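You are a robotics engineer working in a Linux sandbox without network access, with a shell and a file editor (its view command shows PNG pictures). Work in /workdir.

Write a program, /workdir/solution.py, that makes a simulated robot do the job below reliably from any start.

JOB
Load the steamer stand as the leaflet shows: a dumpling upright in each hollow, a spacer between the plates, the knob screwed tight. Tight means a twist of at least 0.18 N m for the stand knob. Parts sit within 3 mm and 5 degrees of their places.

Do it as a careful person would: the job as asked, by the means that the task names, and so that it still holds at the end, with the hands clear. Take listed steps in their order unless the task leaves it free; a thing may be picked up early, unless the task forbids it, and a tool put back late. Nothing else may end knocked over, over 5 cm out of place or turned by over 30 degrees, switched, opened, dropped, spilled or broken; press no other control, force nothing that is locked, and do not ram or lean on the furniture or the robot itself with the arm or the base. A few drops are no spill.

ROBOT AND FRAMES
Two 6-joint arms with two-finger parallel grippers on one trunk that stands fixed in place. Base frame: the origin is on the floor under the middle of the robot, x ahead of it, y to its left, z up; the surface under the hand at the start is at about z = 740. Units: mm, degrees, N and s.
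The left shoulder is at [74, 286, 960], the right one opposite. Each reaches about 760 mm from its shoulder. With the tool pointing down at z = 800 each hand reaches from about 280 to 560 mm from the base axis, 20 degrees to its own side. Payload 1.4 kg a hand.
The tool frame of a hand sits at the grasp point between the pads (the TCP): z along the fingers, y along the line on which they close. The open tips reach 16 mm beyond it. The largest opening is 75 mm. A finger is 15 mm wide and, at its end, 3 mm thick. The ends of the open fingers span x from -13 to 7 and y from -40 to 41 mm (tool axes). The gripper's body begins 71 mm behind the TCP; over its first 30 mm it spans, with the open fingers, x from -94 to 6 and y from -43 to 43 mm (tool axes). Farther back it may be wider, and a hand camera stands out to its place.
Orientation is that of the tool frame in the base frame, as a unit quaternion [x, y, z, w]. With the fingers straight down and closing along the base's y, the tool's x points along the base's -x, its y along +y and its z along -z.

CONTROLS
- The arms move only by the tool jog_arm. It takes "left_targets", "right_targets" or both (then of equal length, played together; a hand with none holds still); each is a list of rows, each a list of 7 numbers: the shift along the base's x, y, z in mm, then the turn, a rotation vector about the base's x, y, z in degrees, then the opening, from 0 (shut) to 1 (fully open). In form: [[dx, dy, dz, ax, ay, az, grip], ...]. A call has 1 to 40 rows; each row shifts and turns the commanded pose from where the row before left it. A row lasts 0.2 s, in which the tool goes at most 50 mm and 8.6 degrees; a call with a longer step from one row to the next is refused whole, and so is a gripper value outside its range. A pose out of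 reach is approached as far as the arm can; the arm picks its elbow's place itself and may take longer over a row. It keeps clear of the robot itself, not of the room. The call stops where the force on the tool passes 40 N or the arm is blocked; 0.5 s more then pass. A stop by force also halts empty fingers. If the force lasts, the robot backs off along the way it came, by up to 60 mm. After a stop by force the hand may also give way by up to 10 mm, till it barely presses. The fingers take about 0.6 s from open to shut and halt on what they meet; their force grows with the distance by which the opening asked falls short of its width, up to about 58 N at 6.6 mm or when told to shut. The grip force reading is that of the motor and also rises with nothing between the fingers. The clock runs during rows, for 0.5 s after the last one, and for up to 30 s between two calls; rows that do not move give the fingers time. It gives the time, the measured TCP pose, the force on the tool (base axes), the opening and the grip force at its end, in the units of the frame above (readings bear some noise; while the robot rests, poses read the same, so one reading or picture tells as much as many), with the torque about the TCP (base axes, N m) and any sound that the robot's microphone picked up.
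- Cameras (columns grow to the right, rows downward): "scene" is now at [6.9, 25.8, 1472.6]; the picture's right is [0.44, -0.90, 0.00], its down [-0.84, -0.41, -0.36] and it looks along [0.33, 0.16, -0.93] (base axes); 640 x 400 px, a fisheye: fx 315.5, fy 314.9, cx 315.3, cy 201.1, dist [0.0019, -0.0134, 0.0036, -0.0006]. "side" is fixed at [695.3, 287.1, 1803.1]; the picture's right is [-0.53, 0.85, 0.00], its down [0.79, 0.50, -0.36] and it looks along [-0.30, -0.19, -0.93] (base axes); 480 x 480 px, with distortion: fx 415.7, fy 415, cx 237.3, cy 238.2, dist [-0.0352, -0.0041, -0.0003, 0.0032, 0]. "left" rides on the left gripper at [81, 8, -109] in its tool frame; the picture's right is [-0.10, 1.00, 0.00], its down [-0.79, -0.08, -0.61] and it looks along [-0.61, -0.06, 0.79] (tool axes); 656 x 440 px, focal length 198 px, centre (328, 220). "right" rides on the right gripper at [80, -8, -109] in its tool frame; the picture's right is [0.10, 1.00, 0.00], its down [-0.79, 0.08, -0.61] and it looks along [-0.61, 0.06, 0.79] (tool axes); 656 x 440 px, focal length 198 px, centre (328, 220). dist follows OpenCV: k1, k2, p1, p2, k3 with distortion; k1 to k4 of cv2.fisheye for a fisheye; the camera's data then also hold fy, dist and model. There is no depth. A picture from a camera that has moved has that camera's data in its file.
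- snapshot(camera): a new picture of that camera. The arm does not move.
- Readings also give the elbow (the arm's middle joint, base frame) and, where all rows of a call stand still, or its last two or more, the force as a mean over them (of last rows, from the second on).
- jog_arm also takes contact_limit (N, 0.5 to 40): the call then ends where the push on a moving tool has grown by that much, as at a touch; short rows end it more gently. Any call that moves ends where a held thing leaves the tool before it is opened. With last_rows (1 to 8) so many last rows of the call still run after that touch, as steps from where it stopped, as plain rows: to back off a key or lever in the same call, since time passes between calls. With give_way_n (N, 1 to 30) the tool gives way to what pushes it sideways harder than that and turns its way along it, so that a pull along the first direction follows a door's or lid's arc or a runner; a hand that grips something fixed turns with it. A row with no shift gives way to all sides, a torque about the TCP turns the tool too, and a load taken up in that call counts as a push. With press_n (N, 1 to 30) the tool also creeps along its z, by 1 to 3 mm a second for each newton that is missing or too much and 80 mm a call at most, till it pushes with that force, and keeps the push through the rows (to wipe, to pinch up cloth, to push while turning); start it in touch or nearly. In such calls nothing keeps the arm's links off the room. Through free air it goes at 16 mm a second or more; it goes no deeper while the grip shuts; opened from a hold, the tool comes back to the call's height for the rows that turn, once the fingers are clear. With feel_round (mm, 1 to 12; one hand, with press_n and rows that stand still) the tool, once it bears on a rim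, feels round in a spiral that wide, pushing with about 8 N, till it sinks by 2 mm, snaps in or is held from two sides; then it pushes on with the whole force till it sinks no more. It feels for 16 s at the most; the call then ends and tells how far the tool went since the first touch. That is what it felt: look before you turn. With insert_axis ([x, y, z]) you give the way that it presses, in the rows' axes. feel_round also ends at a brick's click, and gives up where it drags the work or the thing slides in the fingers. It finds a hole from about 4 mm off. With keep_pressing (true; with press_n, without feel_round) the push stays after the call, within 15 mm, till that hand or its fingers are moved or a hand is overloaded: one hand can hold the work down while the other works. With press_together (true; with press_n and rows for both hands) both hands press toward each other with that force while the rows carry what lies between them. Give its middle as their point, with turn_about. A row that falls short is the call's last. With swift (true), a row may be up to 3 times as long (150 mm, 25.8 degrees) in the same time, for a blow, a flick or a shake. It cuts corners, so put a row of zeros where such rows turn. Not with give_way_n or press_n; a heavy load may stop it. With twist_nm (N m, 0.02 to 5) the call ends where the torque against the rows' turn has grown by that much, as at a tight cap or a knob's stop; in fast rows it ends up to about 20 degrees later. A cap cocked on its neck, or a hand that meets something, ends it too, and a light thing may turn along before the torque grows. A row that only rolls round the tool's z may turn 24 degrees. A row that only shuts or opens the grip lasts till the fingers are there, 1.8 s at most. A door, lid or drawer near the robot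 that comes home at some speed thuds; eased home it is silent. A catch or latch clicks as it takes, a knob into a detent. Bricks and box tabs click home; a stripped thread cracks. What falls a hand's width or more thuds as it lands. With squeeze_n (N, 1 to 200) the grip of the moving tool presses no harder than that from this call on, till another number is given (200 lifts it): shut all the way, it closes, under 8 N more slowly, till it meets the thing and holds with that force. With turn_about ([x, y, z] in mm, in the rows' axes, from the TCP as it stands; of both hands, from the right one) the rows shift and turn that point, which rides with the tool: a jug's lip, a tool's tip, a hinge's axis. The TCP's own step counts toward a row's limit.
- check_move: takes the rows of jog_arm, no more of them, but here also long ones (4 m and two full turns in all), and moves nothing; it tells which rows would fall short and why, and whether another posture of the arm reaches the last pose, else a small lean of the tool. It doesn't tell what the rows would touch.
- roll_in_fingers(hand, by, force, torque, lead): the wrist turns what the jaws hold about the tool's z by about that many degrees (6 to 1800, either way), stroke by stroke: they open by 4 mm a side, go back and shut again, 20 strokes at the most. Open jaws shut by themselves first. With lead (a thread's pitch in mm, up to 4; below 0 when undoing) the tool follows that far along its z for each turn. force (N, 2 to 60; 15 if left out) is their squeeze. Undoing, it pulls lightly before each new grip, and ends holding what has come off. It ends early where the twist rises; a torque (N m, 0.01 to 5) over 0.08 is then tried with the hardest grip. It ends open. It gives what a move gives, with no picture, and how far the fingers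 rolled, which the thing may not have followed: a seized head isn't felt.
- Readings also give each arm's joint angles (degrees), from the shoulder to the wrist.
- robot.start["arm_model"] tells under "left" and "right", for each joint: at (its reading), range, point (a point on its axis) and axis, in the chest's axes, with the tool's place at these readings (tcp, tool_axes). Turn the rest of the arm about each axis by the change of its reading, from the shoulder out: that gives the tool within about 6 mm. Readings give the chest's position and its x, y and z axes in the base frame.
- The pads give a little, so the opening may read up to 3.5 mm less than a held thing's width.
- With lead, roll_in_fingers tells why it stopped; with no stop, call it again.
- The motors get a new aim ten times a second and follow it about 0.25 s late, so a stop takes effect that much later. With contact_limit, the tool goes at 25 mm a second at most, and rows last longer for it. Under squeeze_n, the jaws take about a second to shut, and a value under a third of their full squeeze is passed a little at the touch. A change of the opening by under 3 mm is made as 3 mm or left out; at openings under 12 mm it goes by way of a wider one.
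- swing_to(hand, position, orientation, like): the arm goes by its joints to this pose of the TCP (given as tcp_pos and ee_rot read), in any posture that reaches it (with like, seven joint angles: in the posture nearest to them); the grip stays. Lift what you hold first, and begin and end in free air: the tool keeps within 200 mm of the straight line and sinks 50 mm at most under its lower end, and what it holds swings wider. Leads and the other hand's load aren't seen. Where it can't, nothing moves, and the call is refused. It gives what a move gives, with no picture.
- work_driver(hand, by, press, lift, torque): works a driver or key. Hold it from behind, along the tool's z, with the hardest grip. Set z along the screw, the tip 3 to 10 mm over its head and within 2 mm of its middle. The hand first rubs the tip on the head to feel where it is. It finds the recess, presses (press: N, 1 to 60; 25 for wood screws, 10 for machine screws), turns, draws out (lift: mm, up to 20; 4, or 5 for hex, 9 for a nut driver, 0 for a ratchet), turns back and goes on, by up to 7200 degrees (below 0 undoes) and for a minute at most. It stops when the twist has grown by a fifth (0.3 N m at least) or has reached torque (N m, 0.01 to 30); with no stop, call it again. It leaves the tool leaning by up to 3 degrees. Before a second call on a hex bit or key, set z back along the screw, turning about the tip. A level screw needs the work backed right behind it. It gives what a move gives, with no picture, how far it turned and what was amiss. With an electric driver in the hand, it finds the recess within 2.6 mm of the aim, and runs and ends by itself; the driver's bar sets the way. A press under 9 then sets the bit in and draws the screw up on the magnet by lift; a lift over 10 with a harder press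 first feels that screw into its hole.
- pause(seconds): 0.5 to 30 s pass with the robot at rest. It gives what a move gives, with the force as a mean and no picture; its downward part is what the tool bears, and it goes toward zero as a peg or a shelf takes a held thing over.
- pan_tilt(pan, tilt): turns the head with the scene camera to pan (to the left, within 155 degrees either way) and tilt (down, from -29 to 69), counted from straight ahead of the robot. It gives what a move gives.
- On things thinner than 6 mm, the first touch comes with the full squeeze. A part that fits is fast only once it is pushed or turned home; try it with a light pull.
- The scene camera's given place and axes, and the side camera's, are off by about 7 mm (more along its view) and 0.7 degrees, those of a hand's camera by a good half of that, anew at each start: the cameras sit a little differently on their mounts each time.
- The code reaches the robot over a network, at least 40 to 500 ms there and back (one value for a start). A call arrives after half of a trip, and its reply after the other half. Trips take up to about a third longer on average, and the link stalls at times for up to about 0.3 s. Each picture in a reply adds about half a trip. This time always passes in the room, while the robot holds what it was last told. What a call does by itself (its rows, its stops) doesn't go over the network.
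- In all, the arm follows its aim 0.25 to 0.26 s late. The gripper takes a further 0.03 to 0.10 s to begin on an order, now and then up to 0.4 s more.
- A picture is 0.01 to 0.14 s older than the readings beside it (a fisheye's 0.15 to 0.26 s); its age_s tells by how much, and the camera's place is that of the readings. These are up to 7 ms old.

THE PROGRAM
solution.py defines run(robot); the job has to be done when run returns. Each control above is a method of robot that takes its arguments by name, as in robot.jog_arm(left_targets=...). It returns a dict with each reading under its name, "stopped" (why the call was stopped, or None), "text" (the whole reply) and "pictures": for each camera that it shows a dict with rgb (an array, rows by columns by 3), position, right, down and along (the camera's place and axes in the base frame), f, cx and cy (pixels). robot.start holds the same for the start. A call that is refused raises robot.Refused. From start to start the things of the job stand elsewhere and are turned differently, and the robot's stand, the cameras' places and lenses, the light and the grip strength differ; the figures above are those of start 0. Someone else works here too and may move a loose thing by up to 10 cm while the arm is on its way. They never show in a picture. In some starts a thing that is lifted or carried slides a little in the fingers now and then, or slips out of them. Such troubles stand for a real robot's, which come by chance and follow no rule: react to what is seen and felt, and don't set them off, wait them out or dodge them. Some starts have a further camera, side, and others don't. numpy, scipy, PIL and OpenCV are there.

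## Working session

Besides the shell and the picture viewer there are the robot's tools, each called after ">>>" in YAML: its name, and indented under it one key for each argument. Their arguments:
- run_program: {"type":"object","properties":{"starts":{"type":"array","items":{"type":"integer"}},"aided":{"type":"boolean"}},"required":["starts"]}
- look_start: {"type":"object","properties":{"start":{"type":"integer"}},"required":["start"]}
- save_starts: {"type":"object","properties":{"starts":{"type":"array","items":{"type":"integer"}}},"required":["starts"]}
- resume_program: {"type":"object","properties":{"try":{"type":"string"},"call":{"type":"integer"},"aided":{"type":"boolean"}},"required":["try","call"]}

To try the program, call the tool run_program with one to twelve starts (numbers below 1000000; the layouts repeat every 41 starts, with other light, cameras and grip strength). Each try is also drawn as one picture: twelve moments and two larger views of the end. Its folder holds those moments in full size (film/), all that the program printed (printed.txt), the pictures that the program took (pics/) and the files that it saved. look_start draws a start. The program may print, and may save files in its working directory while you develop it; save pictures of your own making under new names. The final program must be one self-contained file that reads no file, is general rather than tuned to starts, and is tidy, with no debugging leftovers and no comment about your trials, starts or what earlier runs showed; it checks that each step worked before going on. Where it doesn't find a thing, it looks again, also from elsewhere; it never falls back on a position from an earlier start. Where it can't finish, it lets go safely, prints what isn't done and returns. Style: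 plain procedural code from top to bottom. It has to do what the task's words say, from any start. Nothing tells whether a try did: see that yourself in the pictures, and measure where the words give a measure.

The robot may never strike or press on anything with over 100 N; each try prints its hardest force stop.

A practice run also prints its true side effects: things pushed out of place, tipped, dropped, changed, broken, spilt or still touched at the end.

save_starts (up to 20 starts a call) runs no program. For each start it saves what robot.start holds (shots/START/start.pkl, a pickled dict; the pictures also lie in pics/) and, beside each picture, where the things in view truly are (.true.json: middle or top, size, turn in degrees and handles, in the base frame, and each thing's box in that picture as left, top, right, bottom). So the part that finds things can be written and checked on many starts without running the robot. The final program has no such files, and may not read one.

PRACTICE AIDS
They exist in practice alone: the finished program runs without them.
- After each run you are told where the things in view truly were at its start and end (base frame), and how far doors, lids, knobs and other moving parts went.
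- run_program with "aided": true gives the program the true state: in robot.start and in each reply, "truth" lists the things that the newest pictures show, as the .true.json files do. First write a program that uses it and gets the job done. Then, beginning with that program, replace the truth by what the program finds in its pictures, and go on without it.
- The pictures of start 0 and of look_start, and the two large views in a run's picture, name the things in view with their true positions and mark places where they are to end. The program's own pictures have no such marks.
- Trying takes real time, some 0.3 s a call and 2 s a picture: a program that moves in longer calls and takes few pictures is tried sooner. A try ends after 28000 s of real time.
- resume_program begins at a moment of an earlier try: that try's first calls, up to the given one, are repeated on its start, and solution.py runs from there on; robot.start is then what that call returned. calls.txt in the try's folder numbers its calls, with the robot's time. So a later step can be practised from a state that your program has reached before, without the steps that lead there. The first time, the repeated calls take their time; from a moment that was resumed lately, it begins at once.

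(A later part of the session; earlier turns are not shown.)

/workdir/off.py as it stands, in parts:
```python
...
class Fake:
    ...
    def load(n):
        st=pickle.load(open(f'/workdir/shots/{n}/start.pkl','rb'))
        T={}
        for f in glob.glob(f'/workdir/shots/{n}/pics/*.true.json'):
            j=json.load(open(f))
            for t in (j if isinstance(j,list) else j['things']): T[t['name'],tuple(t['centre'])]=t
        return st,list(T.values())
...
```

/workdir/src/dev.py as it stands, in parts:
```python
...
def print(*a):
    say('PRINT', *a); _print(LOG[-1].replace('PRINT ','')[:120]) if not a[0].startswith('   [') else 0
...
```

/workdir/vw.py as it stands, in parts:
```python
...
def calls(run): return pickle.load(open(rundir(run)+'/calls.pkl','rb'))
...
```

```bash
cd /workdir && cat src/p2_motion.py
```

```text
# ---------------------------------------------------------------- moving

JAW_SPAN = 75.0
WEIGHT = {"stand": 0.33, "plate": 0.22, "spacer": 0.06, "knob": 0.02, "dumpling": 0.03}
PARKED = np.array([-60.0, -15, 100, 65, 90, 0])


def new_arm(name, start):
    side = 1 if name == "left" else -1
    model = start["arm_model"][name]
    low, high = np.array(model["range"], float)[JOINTS].T
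    arm = Record(name=name, side=side, low=low, high=high, errors=ERRORS[:, 0].copy(),
                 foot=np.array([60.0, 300.0 * side, 960.0]), drift=np.zeros(3), way=np.zeros(6),
                 q=None, opening=JAW_SPAN, shut=False, squeeze=200, load=None, bears=0.0, slips=0, view=None,
                 trailing=TRAILING[:, 0].T.copy(), trailing_doubt=TRAILING[:, 1].T[:, :, None] ** 2 * np.eye(5))
    read_arm(arm, start)
    arm.aim = arm.q.copy()
    picture = start["pictures"][name]
    place, axes, _ = forward(arm, arm.q)
    arm.lens = axes.T @ (np.array(picture["position"]) - place)
    arm.lens_axes = axes.T @ camera_axes(picture)
    return arm


def read_arm(arm, reply):
    axes = Rotation.from_quat(reply[arm.name + "_ee_rot"]).as_matrix()
    q = inverse(arm, np.array(reply[arm.name + "_tcp_pos"]), axes)
    if arm.q is not None:
        arm.way = np.clip(arm.way + (q - arm.q) / 0.15 * (abs(q - arm.q) > 0.12), -1, 1)
    arm.q = q
    arm.width, arm.pinch = reply[arm.name + "_width"], reply[arm.name + "_finger_force"]
    arm.force = np.array(reply[arm.name + "_contact_force"])
    arm.torque = np.array(reply[arm.name + "_torque"])


def tool_pose(arm):
    return true_pose(arm, arm.q, arm.way)


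def rows_for(arm, aims):
    """Rows of jog_arm and the command that they end on. The robot rounds them, so each makes up for the one before."""
    rows, (place, axes, _) = [], forward(arm, arm.aim)
    for goal, goal_axes in zip(*forward(arm, np.array(aims))[:2]):
        shift, spin = (goal - place).round(1), turn_of(goal_axes @ axes.T).round(2)
        place, axes = place + shift, turn(spin) @ axes
        rows.append([*shift.tolist(), *spin.tolist(), float(arm.opening / JAW_SPAN)])
    return rows, inverse(arm, place, axes)


def send(arm, aims, **options):
    """Play a list of commanded joint angles. A stop makes the measured poses of both arms their commanded ones."""
    for first in range(0, len(aims), 40):
        rows, aim = rows_for(arm, aims[first:first + 40])
        try:
            reply = W.robot.jog_arm(**{arm.name + "_targets": rows}, **options)
        except W.robot.Refused as refusal:
            raise Trouble(f"a move of the {arm.name} arm was refused: {refusal}")
        arm.aim = aim
        for each in W.arms.values():
            read_arm(each, reply)
            each.aim = each.q if reply["stopped"] else each.aim
        if reply["stopped"]:
            arm.slips += "left the tool" in reply["stopped"]
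            raise Trouble(f"the {arm.name} arm stopped short: {reply['stopped']}")
        if "out of reach" in reply["text"]:
            arm.aim = arm.q
            with suppress(W.robot.Refused):  # rows count from the commanded pose, so that has to be known again
                W.robot.swing_to(hand=arm.name, position=reply[arm.name + "_tcp_pos"],
                                 orientation=reply[arm.name + "_ee_rot"], like=np.insert(arm.q, 2, 0).tolist())
            raise Trouble(f"the {arm.name} arm has come to the end of its reach")
        if "leant on" in reply["text"]:
            raise Trouble(f"the {arm.name} arm has brushed against something")


def trailing_terms(arm, q, way):
    own, borne = gravity_torques(arm, q)
    return np.stack([way + 0 * own, way * abs(own + borne), 1 + 0 * own, own, borne], -1)


def trailing(arm, q, way):
    """How far the command has to lead the joints while they move this way (-1 to 1)."""
    return (trailing_terms(arm, q, way) * arm.trailing).sum(-1)


def learn_trailing(arm, way):
    """Refine the model of the joints that have just moved (way is 0 for the others), unless something held them back."""
    terms = trailing_terms(arm, arm.q, way)
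    gains = np.einsum("nij,nj->ni", arm.trailing_doubt, terms)
    spreads, surprises = (gains * terms).sum(1) + 0.04, arm.aim - arm.q - trailing(arm, arm.q, way)
    held_back = (way != 0) & (surprises ** 2 > 25 * spreads)
    if held_back.any(): note("HELD BACK", surprises, way)
    for n in np.flatnonzero(way * (not held_back.any())):
        arm.trailing[n] += gains[n] / spreads[n] * np.clip(surprises[n], -2 * spreads[n] ** 0.5, 2 * spreads[n] ** 0.5)
        arm.trailing_doubt[n] -= np.outer(gains[n], gains[n]) / spreads[n]
    arm.trailing_doubt[:, 2, 2] += 0.0005 * (way != 0) + 0.005 * held_back


def follow(arm, path, pace=1.0, free=True):
    """Go along a dense path of motor angles, leading each joint by its friction."""
    path = np.vstack([arm.q, path])
    places, axes, _ = forward(arm, path)
    effort = np.maximum.reduce([length(np.diff(places, axis=0)) / 36,
                                length(turn_of(axes[1:] @ axes[:-1].transpose(0, 2, 1))) / 5.5,
                                abs(np.diff(path, axis=0)).max(1) / 9])
    progress = np.r_[0, np.cumsum(effort / pace + 1e-6)]
    count = int(np.ceil(1.2 * progress[-1])) + 1
    eased = progress[-1] * np.interp(np.arange(1, count + 1) / count, [0, 0.1, 0.8, 1], [0, 0.06, 0.88, 1])
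    goals = np.stack([np.interp(eased, progress, joint) for joint in path.T], 1)
    steps = np.diff(np.vstack([arm.q, goals]), axis=0)
    middle = trailing(arm, arm.q, 0)
    way = np.clip((arm.aim - arm.q - middle) / (trailing(arm, arm.q, 1) - middle), -1, 1)
    ways = []
    for step in steps:
        way = np.clip(way + step / 0.08, -1, 1)
        ways.append(way)
    aims = np.clip(goals + trailing(arm, goals, np.array(ways)), arm.low + 0.3, arm.high - 0.3)
    send(arm, within_row_limits(arm, np.vstack([aims, aims[-1]])))
    if free:
        learn_trailing(arm, way * (way * steps[-3:].sum(0) > 0.7) * (abs(way) == 1))


def within_row_limits(arm, aims):
    """Split the steps that are too long for one row."""
    path = np.vstack([arm.aim, aims])
    places, axes, _ = forward(arm, path)
    parts = np.maximum(length(np.diff(places, axis=0)) / 46, length(turn_of(axes[1:] @ axes[:-1].transpose(0, 2, 1))) / 8)
    return np.vstack([np.linspace(a, b, int(n) + 2)[1:] for a, b, n in zip(path, path[1:], parts)])


def straight_line(start, goal, count):
    """Poses from one (place, axes) to another, the first left out."""
    share = np.arange(1, count + 1)[:, None] / count
    return start[0] + share * (goal[0] - start[0]), turn(share * turn_of(goal[1] @ start[1].T)) @ start[1]


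def through(arm, places, axes):
    """Motor angles along a row of poses, with the gears' play on the side that each joint moves to."""
    plain = motor_angles(arm, places, axes)
    if spare_angle(arm, plain[-1]) < 0 or spare_angle(arm, plain).min() < min(spare_angle(arm, arm.q) - 1, 0):
        raise NoWay(f"the {arm.name} arm cannot reach {np.round(places[-1])}")
    way, last, path = arm.way, motor_angles(arm, *tool_pose(arm)), []
    for q in plain:
        way = np.clip(way + (q - last) / 0.15, -1, 1)
        path.append(q - arm.errors[3] * way)
        last = q


def glide(arm, place, axes=None, pace=0.4, free=True):
    """Move the tool in a straight line."""
    now = tool_pose(arm)
    goal = (place, now[1] if axes is None else axes)
    count = int(max(length(place - now[0]) / 3, length(turn_of(goal[1] @ now[1].T)))) + 1
    follow(arm, through(arm, *straight_line(now, goal, count)), pace, free)


def come_down(arm, place, axes, within, point, onward=False):
    """Lower a point of the tool to where a pose puts it, within so many mm sideways and in height.

    The joints stick and slip. So the tool also pitches a little on its way, which keeps them all
    moving, and a miss is mended by a fresh approach rather than by a nudge. If it is to go onward,
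    no joint should have to turn back for that.
    """
    outward, target = toward(bearing(place - arm.foot)), place + axes @ point
    pitched = turn(np.outer([0, 0.8, -0.8, 1.5, -1.5, 3, -3], np.cross(UP, outward))) @ axes
    starts = motor_angles(arm, target + 14 * UP - pitched @ point, pitched)
    turns = (starts - motor_angles(arm, place, axes))[:, 1:4]
    turns = np.where(onward & (abs(turns[0]) > 0.3), turns * np.sign(turns[0]), abs(turns))
    run_up = turns.min(1) + 100 * np.minimum(spare_angle(arm, starts) - 1.5, 0)
    start, lead = pitched[np.argmax(run_up)], 0.8 * UP + 0.5 * outward
    for attempt in range(5):
        glide(arm, target + lead + 14 * UP - start @ point, start)
        glide(arm, place + lead, axes, 0.2)
        now, now_axes = tool_pose(arm)
        miss = target - now - now_axes @ point
        note("down", miss, arm.force)
        if length(miss[:2]) < within[0] + 0.15 * attempt and abs(miss[2]) < within[1] + 0.15 * attempt:
            return
        lead += np.clip(0.6 * miss, -2, 2)
    raise Trouble(f"the {arm.name} hand keeps missing its aim")


def touch_down(arm, place, axes):
    """Lower a held part till it rests on what is under it."""
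    for depth in (1, 3, 5):
        glide(arm, place - depth * UP, axes, 0.1, False)
        note("touch", miss_of(arm, place, axes), arm.force)
        if tool_pose(arm)[0][2] < place[2] + 1.2:
            return
    if tool_pose(arm)[0][2] > place[2] + 3.5:
        raise Trouble(f"the {arm.load.kind} does not go all the way down")


def jaws(arm, opening, squeeze=None):
    """Bring the jaws to a width, pressing no harder than a squeeze in N.

    On dough they are then told to stay about where they are: told to shut, they would follow it as it gives way.
    """
    def hold_still(rows, **options):
        with suppress(Trouble):  # dough that gives way counts as having left the fingers
            send(arm, [at_rest] * rows, **options)

    at_rest = np.clip(arm.q + trailing(arm, arm.q, 0), arm.low + 0.3, arm.high - 0.3)
    options = {} if squeeze in (None, arm.squeeze) else {"squeeze_n": squeeze}
    hold_still(1)
    arm.opening, arm.shut, arm.squeeze = opening, squeeze is not None, options.get("squeeze_n", arm.squeeze)
    for rows in (5 if arm.shut else 1, 1, 1, 1):
        before = arm.width
        hold_still(rows, **options)
        if abs(arm.width - opening) < 1.5 or abs(arm.width - before) < 0.4:
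            break
        options = {}
    if arm.shut and squeeze < 7 and arm.width > 22:
        arm.opening = arm.width - 0.4
        hold_still(2)
    arm.slips = 0
```

```bash
cd /workdir && cat cl.py && python3 cl.py runs/046_start24 92 100 2>&1 | cut -c1-400 | tail -20; sed -n 50,70p runs/046_start24/log.txt | cut -c1-300
```

```text
"""cl.py RUN A B : the calls between two numbers"""
import sys,pickle,glob,numpy as np
C=pickle.load(open(sorted(glob.glob(f'/workdir/runs/{sys.argv[1]}*'))[0]+'/calls.pkl','rb'))
for n in range(int(sys.argv[2]),int(sys.argv[3])+1):
    k,kw,r=C[n]
    if r=='refused': print(n,k,'refused');continue
    if k=='snapshot':
        T=[t for t in r.get('truth') or [] if 'dumpling' in t['name']]
        print(n,'snap',kw['camera'],[(np.round(t['centre'],1).tolist(),t.get('tilt')) for t in sorted(T,key=lambda t:np.linalg.norm(np.array(t['centre'])-P))[:1]]);continue
    if k!='jog_arm': print(n,k);continue
    h='left' if 'left_targets' in kw else 'right'; R=np.array(kw[h+'_targets']); P=np.array(r[h+'_tcp_pos'])
    print(n,h[0],len(R),'ask %.1f'%(R[-1,6]*75),kw.get('squeeze_n',''),'d',R[:,:3].sum(0).round(0),'t %.1f'%r['time'],P,'w',r[h+'_width'],'f',r[h+'_finger_force'],(r['stopped'] or '')[:40])
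Traceback (most recent call last):
  File "/workdir/cl.py", line 3, in <module>
    C=pickle.load(open(sorted(glob.glob(f'/workdir/runs/{sys.argv[1]}*'))[0]+'/calls.pkl','rb'))
                       ~~~~~~~~~~~~~~~~~~~~~~~~~~~~~~~~~~~~~~~~~~~~~~~~~~^^^
IndexError: list index out of range
[86 184s] SHIFT spacer [725.23  12.85 740.  ] -> [558. 192. 740.] left tilt 59 -23.347205171451396 -70.0 cost 32.0
[91 202s] spot spacer True (array([724.08,  12.35, 740.  ]), array([-1.15, -0.51,  0.  ]), 0) 1.00 1.00 0.00 doubt 0.28 T [4.9 1.7 0. ] tilt 0
[93 207s] down [-0.86 -0.55 -1.66] [-3.7  2.7  1.4]
[97 211s] grip [ 2.55  0.11 -1.57] 19.6 17.1
[97 211s] outline 0.80 1.00
[97 211s] in hand spacer True [ 2.25 -0.04] [0. 0. 0.] 19.6 17.1 T [5.  1.8 0. ] tilt 1
[98 214s] PRINT    [98] stops so far: 1 / stopped in row 8 (left hand): the arm was blocked; the commanded pose is now the measured one
[98 214s] PRINT Trying again: the left arm stopped short: stopped in row 8 (left hand): the arm was blocked; the commanded pose is now the measured one.
[98 214s] == stack 1
[99 215s] PRINT    [99] stops so far: 1
[100 217s] PRINT    [100] stops so far: 1
[101 217s] outline 0.80 1.00
[101 217s] in hand spacer True [0.25 0.03] [0. 0. 0.] 19.6 16.7 T [6.4 0.9 0.4] tilt 1
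[102 220s] PRINT    [102] stops so far: 1
[103 222s] PRINT    [103] stops so far: 1
[103 222s] touch [ 2.57 -1.27  5.99 -0.47 -0.8   0.08] [-3.2  2.1  0. ]
[104 224s] PRINT    [104] stops so far: 1
[104 224s] touch [-0.53 -1.15 -0.17 -0.07  0.15 -0.04] [-0.5 -0.1  1.7]
[105 225s] PRINT    [105] stops so far: 1
[106 226s] PRINT    [106] stops so far: 1
[107 229s] PRINT    [107] stops so far: 2 / stopped in row 8 (left hand): the arm was blocked; the commanded pose is now the measured one
```

View /workdir/runs/046_start24/film.png

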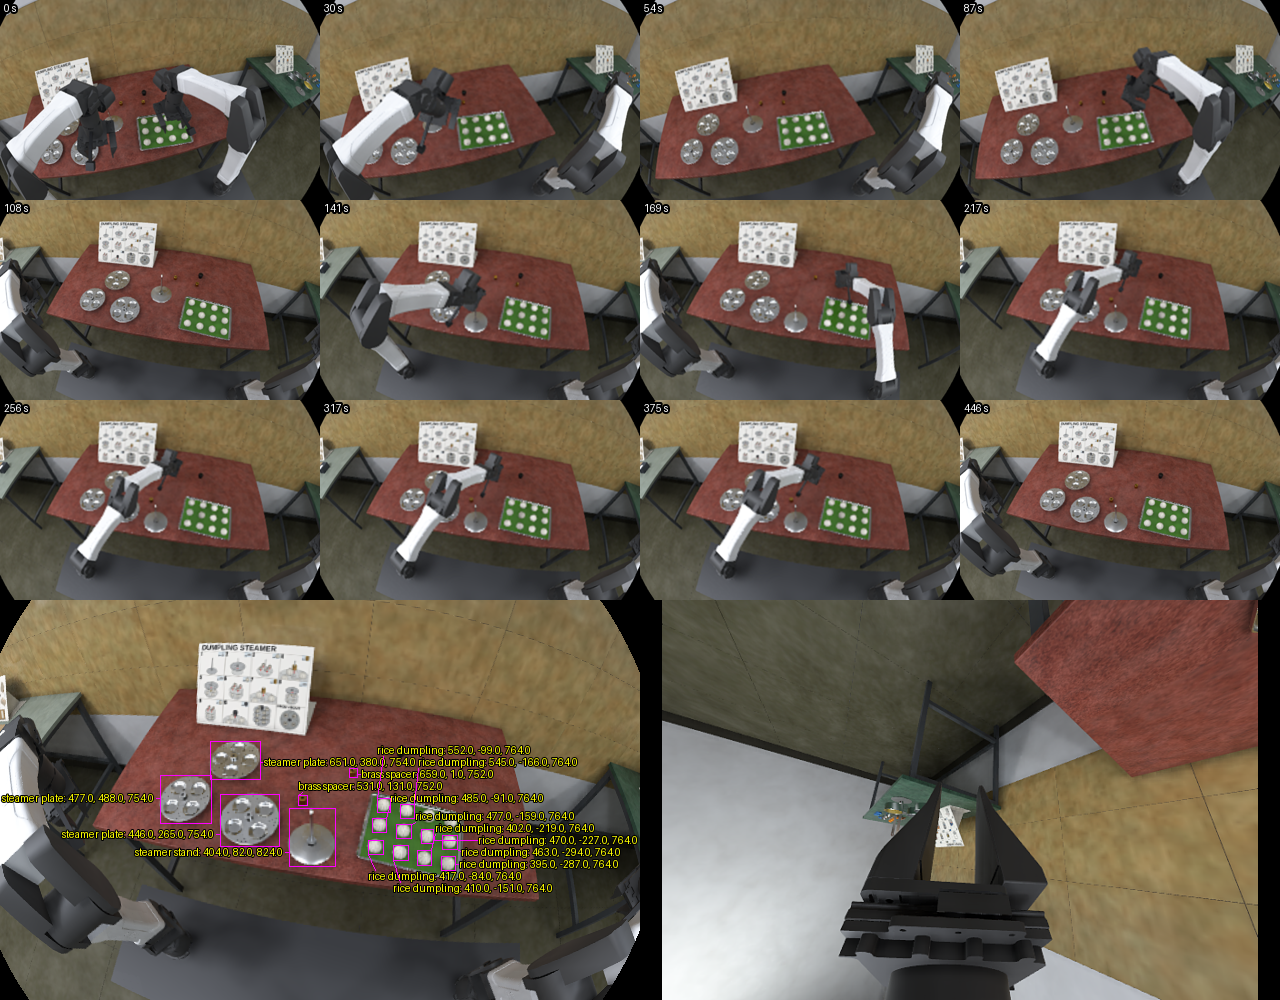

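```bash
cd /workdir && cat > g15.py <<'E'
import pickle,numpy as np,sys
np.set_printoptions(suppress=True,precision=1,linewidth=200)
C=pickle.load(open('runs/046_start24/calls.pkl','rb'))
for n in list(range(91,99))+list(range(104,108))+list(range(146,149)):
    k,kw,r=C[n]
    if k!='jog_arm': print(n,k);continue
    R=np.array(kw['left_targets'])
    print(n,len(R),R[:,:6].sum(0),'t',r['time'],r['left_tcp_pos'],r['left_joint angles'],r['left_contact_force'],r['left_elbow'],(r['stopped'] or '')[:40])
    if r['stopped']: print(R[:,:6]); print(r['text'][:700])
E
python3 g15.py 2>&1 | cut -c1-700 | tail -80
```

```text
left_contact_force: [0.2, -0.4, -1.1]
left_torque: [-0.02, 0.0, -0.03]
left_width: 19.6
left_finger_force: 17.1
left_joint angles: [23.2, 68.4, 0.0, 51.1, -4.9, 87.6, -0.8]
left_elbow: [304.0, 194.9, 1057.2]
right_tcp_pos: [194.7, -536.8, 1070.1]
right_ee_rot: [0.487, 0.833, -0.133, 0.228]
right_contact_force: [0.6, 0.6, -0.8]
right_torque: [0.01, 0.02, -0.04]
right_width: 29.0
right_finger_force: 0.1
right_joint angles: [-60.4, -15.3, 0.0, 99.5, 65.2, 90.0, 0.3]
right_elbow: [34.9, -257.0, 1215.1]
left joints allow a turn about the tool's z of: [110.0, -120.0]
chest position: [0.0, 0.1, 960.1]
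chest axe
104 6 [-10.1   4.5 -19.3   2.3   3.   -0.8] t 224.0 [688.0, 11.0, 810.3] [25.0, 67.5, 0.0, 63.3, -17.3, 91.7, 1.7] [-0.5, -0.1, 1.7] [299.0, 188.0, 1060.8] 
105 1 [ 7.2  0.4 25.5 -1.3 -2.   0.9] t 224.8 [689.2, 12.4, 811.7] [24.9, 67.4, 0.0, 63.1, -17.1, 91.7, 1.8] [2.0, -0.1, -0.2] [299.0, 189.0, 1061.2] 
106 1 [0. 0. 0. 0. 0. 0.] t 225.9 [688.9, 12.9, 811.2] [24.8, 67.4, 0.0, 63.3, -17.2, 91.7, 1.8] [1.2, -0.2, -0.4] [299.1, 189.0, 1062.0] 
107 8 [ 5.6  3.2 75.  -0.8 -1.8 -0.1] t 228.6 [690.0, 15.1, 862.9] [24.6, 61.4, 0.0, 62.8, -10.9, 91.6, 1.7] [0.6, 0.4, -0.5] [289.0, 195.1, 1086.2] stopped in row 8 (left hand): the arm wa
[[-0.4  0.5 19.7 -0.1 -0.2 -0. ]
 [-1.4  1.7  5.   0.2  0.4 -0. ]
 [ 0.2  0.9  8.2 -0.  -0.  -0. ]
 [ 4.2 -0.9 16.7 -0.5 -1.  -0. ]
 [ 3.  -0.3 14.7 -0.4 -0.8 -0. ]
 [ 0.   0.8  6.5  0.  -0.  -0. ]
 [ 0.   0.5  4.2  0.  -0.  -0. ]
 [ 0.   0.  -0.   0.  -0.   0. ]]
time: 228.6
left_tcp_pos: [690.0, 15.1, 862.9]
left_ee_rot: [0.158, 0.82, -0.114, 0.538]
left_contact_force: [0.6, 0.4, -0.5]
left_torque: [0.02, -0.02, -0.01]
left_width: 29.4
left_finger_force: 0.0
left_joint angles: [24.6, 61.4, 0.0, 62.8, -10.9, 91.6, 1.7]
left_elbow: [289.0, 195.1, 1086.2]
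right_tcp_pos: [194.9, -536.7, 1070.1]
right_ee_rot: [0.486, 0.833, -0.132, 0.228]
right_contact_force: [0.9, 0.0, 0.2]
right_torque: [-0.04, 0.01, 0.02]
right_width: 29.0
right_finger_force: 0.0
right_joint angles: [-60.3, -15.3, 0.0, 99.5, 65.2, 90.0, 0.3]
right_elbow: [34.9, -257.0, 1215.1]
left joints allow a turn about the tool's z of: [120.0, -110.0]
chest position: [0.0, 0.1, 960.1]
chest axes:
146 1 [0. 0. 0. 0. 0. 0.] t 286.8 [684.7, 10.2, 795.1] [24.3, 71.9, 0.0, 50.3, 0.4, 87.5, -0.6] [2.0, -2.3, 0.0] [306.8, 188.1, 1042.0] 
147 snapshot
148 8 [ 9.5  0.9 82.  -0.4 -3.1  0.1] t 289.7 [689.0, 9.7, 848.8] [24.2, 67.8, 0.0, 46.7, 7.5, 87.4, -0.6] [2.1, -1.5, -0.3] [301.1, 191.9, 1059.9] stopped in row 8 (left hand): the arm wa
[[ 5.6 -2.2 31.2 -0.8 -1.9 -0. ]
 [ 3.1 -0.4 14.5 -0.1 -0.9 -0.1]
 [ 0.2  1.   8.4  0.3 -0.2 -0.1]
 [ 0.2  0.8  8.4  0.  -0.   0.1]
 [ 0.1  0.7  8.4  0.1 -0.   0.1]
 [ 0.2  0.6  6.8  0.  -0.   0.1]
 [ 0.1  0.4  4.3  0.  -0.   0. ]
 [ 0.  -0.  -0.  -0.   0.   0. ]]
time: 289.7
left_tcp_pos: [689.0, 9.7, 848.8]
left_ee_rot: [0.198, 0.851, -0.118, 0.471]
left_contact_force: [2.1, -1.5, -0.3]
left_torque: [0.01, -0.02, -0.04]
left_width: 20.0
left_finger_force: 16.2
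left_joint angles: [24.2, 67.8, 0.0, 46.7, 7.5, 87.4, -0.6]
left_elbow: [301.1, 191.9, 1059.9]
right_tcp_pos: [194.9, -536.5, 1070.0]
right_ee_rot: [0.486, 0.833, -0.132, 0.228]
right_contact_force: [0.4, -0.4, -0.3]
right_torque: [0.01, 0.04, 0.01]
right_width: 29.0
right_finger_force: 0.0
right_joint angles: [-60.3, -15.3, 0.0, 99.5, 65.2, 90.0, 0.3]
right_elbow: [34.9, -257.0, 1215.1]
left joints allow a turn about the tool's z of: [110.0, -120.0]
chest position: [0.0, 0.1, 960.1]
chest axe
```

```bash
cd /workdir; grep -l "was blocked" runs/0[34]*/log.txt | wc -l; grep -c "was blocked" runs/0[34]*/log.txt | grep -v ":0"; cat src/dev.py | cut -c1-260 | sed -n 1,95p
```

```text
2
runs/046_start147/log.txt:14
runs/046_start24/log.txt:18


# ---- development only
import pickle as _pk, time as _tm, traceback as _tb
np.set_printoptions(precision=2, suppress=True, linewidth=170)
CALLS = []; VIEWS = []
class Proxy:
    def __init__(s, robot):
        s.r = robot; s.start = robot.start; s.Refused = robot.Refused; s.truth = []; s.n = 0; s.base = 0; s.shots = 0; s.time = 0; s.last = robot.start
        CALLS.append(('start', {}, robot.start))
    def __getattr__(s, name):
        def call(**kw):
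            s.n += 1
            try: r = getattr(s.r, name)(**kw)
            except s.Refused as e:
                CALLS.append((name, {**kw, 'why': str(e)}, 'refused')); print('   [%d] refused %s' % (s.n, e)); raise
            s.time = r.get('time', s.time); s.last = r
            if name == 'snapshot': s.truth = r.get('truth') or []
            for p in (r.get('pictures') or {}).values(): p['shot'] = s.shots; s.shots += 1
            rr = dict(r)
            if rr.get('pictures'):
                rr['pictures'] = {c: {**p, 'rgb': None} for c, p in rr['pictures'].items()}
            CALLS.append((name, kw, rr))
            extra = [l for l in r['text'].split('\n') if not l.startswith(('left_', 'right_', 'chest', 'head', 'time', 'taken', 'left joints', 'right joints'))]
            if extra: print('   [%d] %s' % (s.n, ' / '.join(extra)[:400]))
            return r
        return call
def tag(view, name):
    VIEWS.append(dict(tag=name, call=W.robot.n, camera=view.camera, place=view.place, axes=view.axes, focal=view.focal, centre=view.centre,
        lens={k: v for k, v in view.lens.items() if k != 'rgb'}, shot=view.lens['shot'],
        tool=view_tool_pose(W.arms[view.camera], view) if view.camera in HANDS else None, width=getattr(view, 'width', None)))
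    return view
LOG = []; _print = print
def say(*a):
    LOG.append(' '.join(['[%d %.0fs]' % (W.robot.n + W.robot.base, W.robot.time)] + [str(x) for x in a]))
def print(*a):
    say('PRINT', *a); _print(LOG[-1].replace('PRINT ','')[:120]) if not a[0].startswith('   [') else 0
NAMES = {'stand': 'steamer stand', 'plate': 'steamer plate', 'spacer': 'brass spacer', 'knob': 'stand knob', 'dumpling': 'rice dumpling'}
def vs_truth(thing):
    """true base minus believed base, true tilt and yaw"""
    T = [t for t in W.robot.truth if t['name'] == NAMES[thing.kind]]
    if not T: return 'T none'
    D = [np.array(t['centre']) - (20 if thing.kind == 'dumpling' else HEIGHT[thing.kind] / 2) * thing.axes[:, 2] - thing.place for t in T]
    n = np.argmin(length(np.array(D)))
    return 'T %s tilt %s' % (np.round(D[n], 1), T[n].get('tilt'))
def truth(name):
    return [np.array(t['centre']) for t in W.robot.start.get('truth', []) if t['name'] == name]
def dev_run(robot, body):
    t = _tm.time(); c = _tm.process_time()
    try: body(Proxy(robot))
    except Exception: LOG.append(_tb.format_exc()); _print(_tb.format_exc()[-500:])
    finally:
        if type(robot).__name__ != 'Replay':
            _pk.dump(CALLS, open('calls.pkl', 'wb')); _pk.dump(VIEWS, open('views.pkl', 'wb'))
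            open('log.txt', 'w').write('\n'.join(LOG) + '\n')
        _print('real %.0f cpu %.0f' % (_tm.time() - t, _tm.process_time() - c))
_look = look
def look(arm):
    import inspect
    return tag(_look(arm), inspect.stack()[1].function)
note = say
def miss_of(arm, place, axes):
    p, a = tool_pose(arm); return np.r_[p - place, turn_of(a @ axes.T)]
class _P(_pk.Pickler):
    def persistent_id(s, o): return 'R' if o is Record else None
    def reducer_override(s, o):
        if isinstance(o, Record): return (Record, (), vars(o))
        return NotImplemented
class _U(_pk.Unpickler):
    def persistent_load(s, i): return Record
def checkpoint():
    if type(W.robot.r).__name__ == 'Replay': return
    d = {k: v for k, v in vars(W).items() if k != 'robot'}; d['map_looks'] = d['map_looks'].astype(np.uint8)
    keep = {n: a.view for n, a in W.arms.items()}
    for a in W.arms.values(): a.view = a.view and Record(camera=a.name, rgb=np.zeros((440, 656, 3), np.uint8)[..., :0], lens={}, focal=a.view.focal, centre=a.view.centre)
    with open('state_%02d_%d.pkl' % (len(stack()), W.robot.n + W.robot.base), 'wb') as f: _P(f, 4).dump(d)
    for n, a in W.arms.items(): a.view = keep[n]
    say('== stack', len(stack()))
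def load_state(robot, path):
    vars(W).clear(); vars(W).update(_U(open(path, 'rb')).load()); W.robot = robot; W.map_looks = W.map_looks.astype(np.float32)
    if robot is not None: robot.base = int(path.split('_')[-1][:-4])
    W.to_leaflet=W.walls[1][0]; W.gathered=getattr(W,'gathered',len(stack())>1)
    for a in W.arms.values(): a.slips=getattr(a,'slips',0)
    if not hasattr(W,'mirages'):
        W.mirages=[]
        for t in W.things: t.sure=True; t.tilt=None
        for a in W.arms.values(): a.pinch=0; a.shut=False
    for n,a in W.arms.items():
        if not hasattr(a,'bears'):
            a.bears=0.0; W.sightings[n]=[(q,w,gravity_torques(a,q)[0],p,x) for q,w,p,x in W.sightings[n]]
_head_view = head_view
def head_view(*a): return tag(_head_view(*a), 'head')
_wake = wake
def wake(robot): _wake(robot)
_run = run
```

```bash
cd /workdir && cat > bl.py <<'E'
import pickle,numpy as np,sys,glob
np.set_printoptions(suppress=True,precision=1,linewidth=200)
for run in sorted(sum([glob.glob(f'runs/{a}*') for a in sys.argv[1:]],[])):
    try: C=pickle.load(open(run+'/calls.pkl','rb'))
    except Exception: continue
    cmd={h:np.array(C[0][2][h+'_tcp_pos']) for h in ('left','right')}
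    out=[];top=[]
    for n,(k,kw,r) in enumerate(C):
        if r=='refused' or k not in('jog_arm','swing_to'): continue
        if k=='swing_to':
            cmd[kw['hand']]=np.array(kw['position']);continue
        h='left' if 'left_targets' in kw else 'right'; R=np.array(kw[h+'_targets'])
        m=len(R)
        if r['stopped'] and 'row' in r['stopped']: m=int(r['stopped'].split('row ')[1].split()[0])
        cmd[h]=cmd[h]+R[:m,:3].sum(0); lag=cmd[h]-np.array(r[h+'_tcp_pos'])
        if r['stopped']:
            if 'blocked' in r['stopped']: out.append((n,m,len(R),lag.round().tolist(),round(np.linalg.norm(lag))))
            for g in cmd: cmd[g]=np.array(r[g+'_tcp_pos'])
        else: top.append((round(np.linalg.norm(lag),1),n))
    print(run,'ok max',[(float(a),b) for a,b in sorted(top)[-4:]],'blocked',out[:5])
E
python3 bl.py 046 042 2>&1 | cut -c1-420 | tail -20
```

```text
runs/042_start10 ok max [(42.5, 684), (42.6, 645), (43.3, 685), (43.9, 665)] blocked []
runs/042_start4 ok max [(37.0, 684), (37.1, 664), (37.3, 642), (37.5, 643)] blocked []
runs/042_start41 ok max [(56.9, 665), (57.2, 624), (57.3, 663), (59.2, 644)] blocked []
runs/042_start42 ok max [(24.0, 96), (29.6, 75), (30.3, 270), (38.0, 54)] blocked []
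runs/042_start43 ok max [(9.3, 187), (9.4, 72), (17.8, 9), (18.4, 28)] blocked []
runs/042_start46 ok max [(19.2, 122), (22.0, 185), (26.0, 54), (30.0, 217)] blocked []
runs/042_start53 ok max [(40.3, 625), (41.2, 668), (42.4, 647), (42.9, 626)] blocked []
runs/042_start55 ok max [(24.0, 186), (29.0, 75), (35.6, 266), (39.9, 54)] blocked []
runs/042_start58 ok max [(42.3, 679), (46.8, 638), (47.5, 659), (47.7, 680)] blocked []
runs/042_start59 ok max [(21.7, 166), (27.7, 54), (27.7, 187), (29.9, 238)] blocked []
runs/042_start61 ok max [(50.3, 649), (50.3, 669), (50.6, 668), (50.8, 648)] blocked []
runs/042_start63 ok max [(247.6, 418), (247.6, 424), (247.8, 428), (256.5, 412)] blocked []
runs/046_start106 ok max [(26.1, 102), (27.0, 83), (31.9, 75), (41.6, 54)] blocked []
runs/046_start147 ok max [(29.2, 132), (29.4, 216), (32.9, 75), (43.8, 54)] blocked [(98, 8, 8, [4.0, -3.0, 36.0], 36), (107, 8, 8, [4.0, -0.0, 29.0], 29), (126, 8, 8, [6.0, -2.0, 35.0], 36), (149, 9, 9, [5.0, -1.0, 30.0], 30), (162, 4, 4, [10.0, -1.0, 32.0], 33)]
runs/046_start24 ok max [(27.4, 257), (28.7, 234), (30.7, 77), (45.3, 56)] blocked [(98, 8, 8, [6.0, 1.0, 39.0], 39), (107, 8, 8, [5.0, -1.0, 28.0], 28), (125, 8, 8, [6.0, 2.0, 30.0], 31), (148, 8, 8, [5.0, -1.0, 31.0], 31), (168, 8, 8, [6.0, -6.0, 34.0], 36)]
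```

```bash
cd /workdir && cat > bl2.py <<'E'
import pickle,numpy as np,sys,glob
np.set_printoptions(suppress=True,precision=1,linewidth=200)
rows=[]
for run in sorted(sum([glob.glob(f'runs/{a}*') for a in sys.argv[1:]],[])):
    try: C=pickle.load(open(run+'/calls.pkl','rb'))
    except Exception: continue
    cmd={h:np.array(C[0][2][h+'_tcp_pos']) for h in ('left','right')}; last=C[0][2]; ok=True
    for n,(k,kw,r) in enumerate(C):
        if r=='refused' or k not in('jog_arm','swing_to'): continue
        if k=='swing_to': ok=False;continue
        h='left' if 'left_targets' in kw else 'right'; R=np.array(kw[h+'_targets'])
        m=len(R)
        if r['stopped'] and 'row' in r['stopped']: m=int(r['stopped'].split('row ')[1].split()[0])
        d=R[:m,:3].sum(0); lag0=cmd[h]-np.array(last[h+'_tcp_pos']); cmd[h]=cmd[h]+d; lag=cmd[h]-np.array(r[h+'_tcp_pos'])
        mv=np.array(r[h+'_tcp_pos'])-np.array(last[h+'_tcp_pos'])
        b='blocked' in (r['stopped'] or '')
        if ok and np.linalg.norm(lag)<100 and (b or not r['stopped']): rows.append((b,np.linalg.norm(lag),run[5:],n,h[0],m,d,lag0,lag,np.array(r[h+'_joint angles'])[[1,3,4]],r[h+'_width'],np.array(r[h+'_contact_force']),r['time']-last['time']))
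        if r['stopped']:
            for g in cmd: cmd[g]=np.array(r[g+'_tcp_pos'])
        last=r
for x in [x for x in rows if x[0]][:16]: print('B %.0f'%x[1],*x[2:])
big=[x for x in rows if not x[0] and x[8][2]>27]
print(len(big))
for x in sorted(big,key=lambda x:-x[8][2])[:30]: print('o %.0f'%x[1],*x[2:])
E
python3 bl2.py 046 042 2>&1 | cut -c1-220 | tail -50
```

```text
B 36 046_start147 98 l 8 [ 7.  -1.5 83.6] [-0.  -0.8  2.9] [ 4.2 -2.7 35.9] [69.8 46.9 -3.8] 19.6 [ 0.6 -0.9  0.4] 3.0
B 29 046_start147 107 l 8 [ 5.8  2.4 74. ] [-0.  -1.1  2.2] [ 4.3 -0.2 28.8] [ 62.2  62.2 -10.8] 28.6 [-0.1  0.9  0.5] 2.6999999999999886
B 36 046_start147 126 l 8 [ 8.3 -0.3 82.9] [ 0.9 -1.7  2.8] [ 5.7 -2.  35.1] [69.6 46.5  2.3] 20.0 [ 1.3 -0.8 -0.4] 3.0
B 30 046_start147 149 l 9 [ 7.4 -0.1 82.2] [ 3.9 -1.7  7.8] [ 5.2 -1.1 29.9] [67.1 48.1  6.7] 20.0 [ 0.6  0.1 -1.3] 3.1999999999999886
B 33 046_start147 162 l 4 [14.2 -2.9 41.4] [2.4 0.6 4.2] [ 9.8 -1.4 31.8] [59.2 64.6 -1.9] 36.0 [ 1.7 -0.7 -0.8] 2.1999999999999886
B 33 046_start147 174 l 8 [ 6.1 -1.5 76.7] [ 0.7 -1.6  1.2] [ 6.1 -3.1 32.2] [59.6 63.8 -0.9] 19.8 [ 0.3 -0.3 -1.1] 3.0
B 32 046_start147 195 l 8 [ 6.7  0.9 76.4] [ 0.9 -0.3  0.7] [ 6.5 -1.2 31.4] [59.2 64.6 -1.6] 19.8 [ 0.6 -0.1  0.2] 3.0
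B 39 046_start24 98 l 8 [ 0.5  5.3 71.3] [ 0.9 -0.9  5.4] [ 6.2  0.5 39. ] [68.4 51.1 -4.9] 19.6 [ 0.2 -0.4 -1.1] 2.9000000000000057
B 28 046_start24 107 l 8 [ 5.6  3.2 75. ] [ 0.9 -1.6  4.2] [ 5.4 -0.6 27.5] [ 61.4  62.8 -10.9] 29.4 [ 0.6  0.4 -0.5] 2.6999999999999886
B 31 046_start24 125 l 8 [10.3  5.2 82. ] [ 0.4 -0.6  2. ] [ 5.9  1.7 30. ] [67.7 49.3  0.2] 19.8 [ 0.8 -0.1  0. ] 2.9000000000000057
B 31 046_start24 148 l 8 [ 9.5  0.9 82. ] [ 0.  -2.   2.6] [ 5.2 -0.6 30.9] [67.8 46.7  7.5] 20.0 [ 2.1 -1.5 -0.3] 2.8999999999999773
B 36 046_start24 168 l 8 [ 5.8 -4.6 79.8] [ 0.4 -2.   1.7] [ 5.8 -6.2 34.5] [61.7 59.8  1.4] 20.0 [0.4 0.6 1.1] 2.8000000000000114
B 33 046_start24 188 l 8 [ 9.8  4.  78.5] [ 0.9 -0.4  0.5] [ 7.8  1.9 32.4] [60.1 63.  -1.1] 20.2 [-0.3 -0.5 -0.4] 2.7999999999999545
B 31 046_start24 208 l 8 [ 6.9 -2.8 76.8] [ 0.7 -2.8  2.5] [ 4.6 -5.  30.6] [59.1 64.7 -1.7] 20.0 [ 0.7 -0.6 -0.6] 2.8999999999999773
B 33 046_start24 228 l 8 [ 8.4  0.7 77.9] [ 1.1  1.1 -0.7] [ 7.8  0.3 31.9] [59.1 65.  -2.2] 20.0 [ 0.   0.2 -0.1] 2.8000000000000114
B 34 046_start24 249 l 7 [ 3.8 -6.7 74.8] [ 0.9 -1.   0.3] [ 4.2 -7.8 33.2] [59.1 65.2 -2. ] 19.8 [ 0.3 -0.2  0. ] 2.8999999999999773
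20
o 45 046_start24 56 l 9 [ 6.4  0.1 90.6] [ 0.8 -0.5  2.2] [ 6.9 -1.7 44.7] [33.7 73.3 25. ] 7.1 [ 0.6 -0.3 -3.9] 3.0999999999999943
o 44 046_start147 54 l 9 [ 8.7 -1.5 88.5] [0.3 0.7 1.5] [ 7.4 -1.7 43.1] [33.9 73.  25.5] 7.2 [-0.4 -0.2 -3.4] 3.1999999999999886
o 42 046_start106 54 l 9 [ 6.6 -2.3 91.7] [0.8 0.1 2.4] [ 6.5 -1.8 41.1] [32.9 73.8 24.9] 7.3 [-0.2  0.9 -4.5] 3.0
o 40 042_start55 54 l 8 [ 8.5  0.7 85.8] [ 0.5 -0.2  2.4] [ 8.1 -0.4 39.1] [37.  69.6 32.6] 7.4 [ 0.  -1.2 -3.1] 2.499999999999986
o 38 042_start42 54 l 8 [ 8.4  0.2 78.1] [ 0.9 -0.7  4.5] [ 8.3 -2.7 37. ] [37.6 65.  44.4] 7.3 [-0.5 -0.3 -3.5] 3.5
o 36 042_start55 266 l 8 [10.6  3.9 79.5] [2.  1.  2.7] [11.6  4.3 33.4] [49.5 78.1  9.6] 22.8 [-0.9 -0.2 -1.8] 2.599999999999966
o 33 042_start41 54 l 8 [ 7.7 -0.1 75.9] [-0.1 -1.1  2.5] [ 7.9 -4.2 32. ] [35.8 68.1 49.8] 7.2 [ 0.2  0.1 -3.8] 2.9000000000000057
o 33 046_start147 75 r 8 [ 8.3 -5.5 75.8] [ 0.9 -0.   0.8] [10.1 -3.9 31.1] [70.6 44.6 18.7] 20.0 [-0.4  0.5 -1.7] 2.5
o 32 046_start106 75 r 7 [ 6.5 -0.6 76.1] [ 1.8 -1.5  1.2] [ 8.5 -0.9 30.7] [69.  47.  16.9] 19.8 [-0.5 -0.6 -2.4] 2.5
o 31 046_start24 77 r 8 [ 6.3  5.  77.7] [1.1 1.5 1.4] [ 5.7  4.9 29.8] [70.  45.1 18.1] 20.0 [ 1.  -0.2 -1.3] 2.4000000000000057
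o 30 042_start42 75 r 8 [ 8.7 -1.3 74.3] [-0.6  0.8  0.1] [ 6.5  0.5 28.9] [64.6 51.4 20.7] 21.0 [ 0.9  0.2 -0.1] 3.4000000000000057
o 29 046_start147 216 l 8 [ 8.7  1.3 78. ] [ 0.3 -1.3  0.5] [ 5.6 -1.8 28.8] [59.5 63.4 -0.2] 20.4 [-0.8  0.3 -1.7] 2.8000000000000114
o 29 042_start55 75 l 8 [ 3.9 -1.1 73.3] [2.2 0.7 3.2] [ 6.6 -1.4 28.2] [64.3 55.   9.7] 30.2 [-0.3 -0.4 -0.6] 2.299999999999983
o 29 046_start147 83 r 8 [ 6.2  0.4 69.2] [0.7 0.7 1.5] [ 6.2  3.8 28.1] [65.3 55.4 14.1] 29.0 [-0.8 -0.3 -2. ] 2.200000000000017
o 30 042_start42 270 l 8 [12.7 -4.5 74.4] [0.8 0.6 0.6] [11.  -3.2 28. ] [42.5 88.6 17.1] 23.0 [ 0.1 -0.3 -2.8] 3.599999999999909
o 29 042_start53 358 l 7 [ 3.7 -7.5 73.8] [ 0.7 -0.8  2.7] [ 4.3 -7.7 27.5] [61.7 55.9 19. ] 19.8 [ 0.7 -0.3 -1.8] 3.2999999999999545
o 28 042_start53 54 l 8 [ 6.4  0.6 72.6] [ 1.2 -0.4  2.8] [ 6.7 -2.2 27.4] [29.5 74.8 54.8] 7.4 [ 1.1 -0.5 -4.1] 3.5999999999999943
o 28 042_start58 355 r 8 [ 6.8  6.  74.8] [ 1.1 -0.4  2.1] [ 5.7  4.2 27.2] [57.6 64.3 16.1] 20.1 [ 0.8  0.3 -1.3] 2.300000000000068
o 30 042_start59 238 l 8 [10.9  6.1 73.9] [ 1.5 -0.1  2.6] [11.5  5.4 27.1] [40.8 93.7  4.8] 23.2 [ 0.5 -0.6 -2.2] 2.8000000000000114
o 28 042_start59 54 l 8 [ 4.5 -0.1 71.3] [ 1.1 -0.2  3.7] [ 5.1 -2.2 27.1] [32.7 70.1 57.3] 7.4 [-0.8 -0.6 -4. ] 2.8999999999999915
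```

```bash
cd /workdir && grep -n -v "stops so far" runs/046_start106/log.txt | sed -n 46,75p | cut -c1-260; python3 cl.py 046_start106 88 97 2>&1 | cut -c1-200; grep -n -E "found|lose|spot|SHIFT|UPRIGHT" runs/046_start147/log.txt | tail -14 | cut -c1-250
```

```text
46:[80 181s] touch [ 0.68  0.61  0.18  0.43 -0.53 -0.  ] [-1.9 -1.7  0.5]
47:[84 186s] spot spacer True (array([527.71, 114.13, 740.  ]), array([1.71, 2.13, 0.  ]), 0) 1.00 0.89 0.00 doubt 0.37 T [6.3 0.9 0. ] tilt 0
48:[84 186s] == stack 1
49:[84 186s] SHIFT spacer [722.69  13.52 740.  ] -> [542. 176. 740.] left tilt 59 -23.378825309791107 -80.0 cost 30.5
50:[89 204s] spot spacer True (array([720.15,  13.03, 740.  ]), array([-2.54, -0.49,  0.  ]), 0) 1.00 1.00 0.00 doubt 0.66 T [8.9 1.  0. ] tilt 0
51:[91 208s] down [ 0.29 -0.62  0.04] [-3.8  1.2  1. ]
52:[93 212s] PRINT    [93] stopped in row 3 (left hand): the held thing left the tool; the commanded pose is now the measured one
53:[95 212s] grip [-5.51 -2.02 -3.  ] 0.0 14.8
54:[95 212s] PRINT Trying again: the spacer has left the fingers.
55:[95 212s] == stack 1
56:[99 216s] found spacer [729.16   8.44 740.  ] 0.0 T [ 8.8 -0.4  0. ] tilt 0
57:[103 222s] identify spacer ['0.27 0 0', '0.08 90 156', '-0.05 90 144', '-0.12 90 0'] 0.27
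58:[103 222s] spot spacer True (array([729.76,   7.87, 740.  ]), array([ 0.6 , -0.56,  0.  ]), 0) 1.00 0.99 0.00 doubt 0.47 T [8.2 0.1 0. ] tilt 0
59:[103 222s] PRINT The steamer stand is loaded and its knob is tight.
60:[105 231s] LEFT [('knob', 724, 0), ('spacer', 731, 0)]
88 l 32 ask 36.0  d [ 511. -529. -231.] t 203.8 [706.3   8.5 854.7] w 36.3 f 0.0 
89 snap left [([552.0, -99.0, 764.0], 0)]
90 l 6 ask 36.0  d [  1.  11. -38.] t 206.0 [707.8  12.6 823.4] w 36.3 f 0.1 
91 l 7 ask 36.0  d [ 7. -0. -8.] t 208.1 [712.1  13.7 808.6] w 36.3 f 0.0 
92 l 1 ask 36.0  d [ 2. -5. 20.] t 209.1 [712.7  12.1 810.5] w 36.3 f 0.1 
93 l 5 ask 0.0 20 d [0. 0. 0.] t 211.5 [711.2  13.2 806.8] w 10.9 f 0.0 stopped in row 3 (left hand): the held t
94 l 1 ask 0.0  d [2. 0. 7.] t 212.4 [711.2  14.  807. ] w 0.0 f 14.8 
95 snap left [([552.0, -99.0, 764.0], 0)]
96 l 1 ask 0.0  d [-1.  0. -2.] t 213.7 [711.5  13.7 807.1] w 0.0 f 14.5 
97 l 1 ask 36.0  d [0. 0. 0.] t 214.7 [711.7  13.9 807.2] w 36.0 f 0.1 
186:[184 348s] spot spacer True (array([672.16,  32.73, 740.  ]), array([2.16, 0.73, 0.  ]), 0) 1.00 1.00 0.00 doubt 0.19 T [2.8 2.3 0. ] tilt 0
187:[184 348s] SHIFT spacer [672.16  32.73 740.  ] -> [414. 608. 740.] left tilt 50 -23.586272061144236 40.0 cost 15.4
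191:[188 353s] spot spacer True (array([672.06,  32.72, 740.  ]), array([-0.1 , -0.01,  0.  ]), 0) 1.00 1.00 0.00 doubt 0.18 T [2.9 2.3 0. ] tilt 0
217:[205 377s] spot spacer True (array([671.98,  33.71, 740.  ]), array([1.98, 1.71, 0.  ]), 0) 1.00 1.00 0.00 doubt 0.17 T [2.  2.3 0. ] tilt 0
218:[205 377s] SHIFT spacer [671.98  33.71 740.  ] -> [414. 608. 740.] left tilt 50 -13.515278976133406 40.0 cost 15.5
222:[209 382s] spot spacer True (array([672.03,  33.84, 740.  ]), array([0.05, 0.13, 0.  ]), 0) 1.00 1.00 0.00 doubt 0.18 T [2.  2.2 0. ] tilt 0
241:[222 403s] found spacer [523.3  573.59 740.  ] 0.0 T [-34.3  -8.6  12. ] tilt 0
246:[226 410s] spot spacer False False 0.96 0.00 0.00 doubt 0.33 T [-34.3  -8.6  12. ] tilt 0
253:[234 424s] spot plate True (array([471.52, 483.95, 740.  ]), array([0.68, 0.96, 0.  ]), 0) 0.85 0.97 23.00 doubt 0.11 T [5.5 4.1 0. ] tilt 0
255:[234 424s] found spacer [479.38 551.43 763.2 ] 90.0 T [3.6 3.2 0.8] tilt 0
260:[238 432s] spot spacer False False 1.00 0.50 0.00 doubt 0.32 T [3.6 3.2 0.8] tilt 0
265:[242 436s] spot spacer False False 1.00 0.41 0.00 doubt 0.13 T [3.6 3.2 0.8] tilt 0
271:[247 449s] spot spacer False False 1.00 0.31 0.00 doubt 0.15 T [3.6 3.2 0.8] tilt 0
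276:[251 456s] spot spacer True (array([475.15, 554.03, 763.2 ]), array([-4.23,  2.6 ,  0.  ]), 90) 1.00 0.54 0.00 doubt 0.12 T [4.1 3.9 0.8] tilt 0
```

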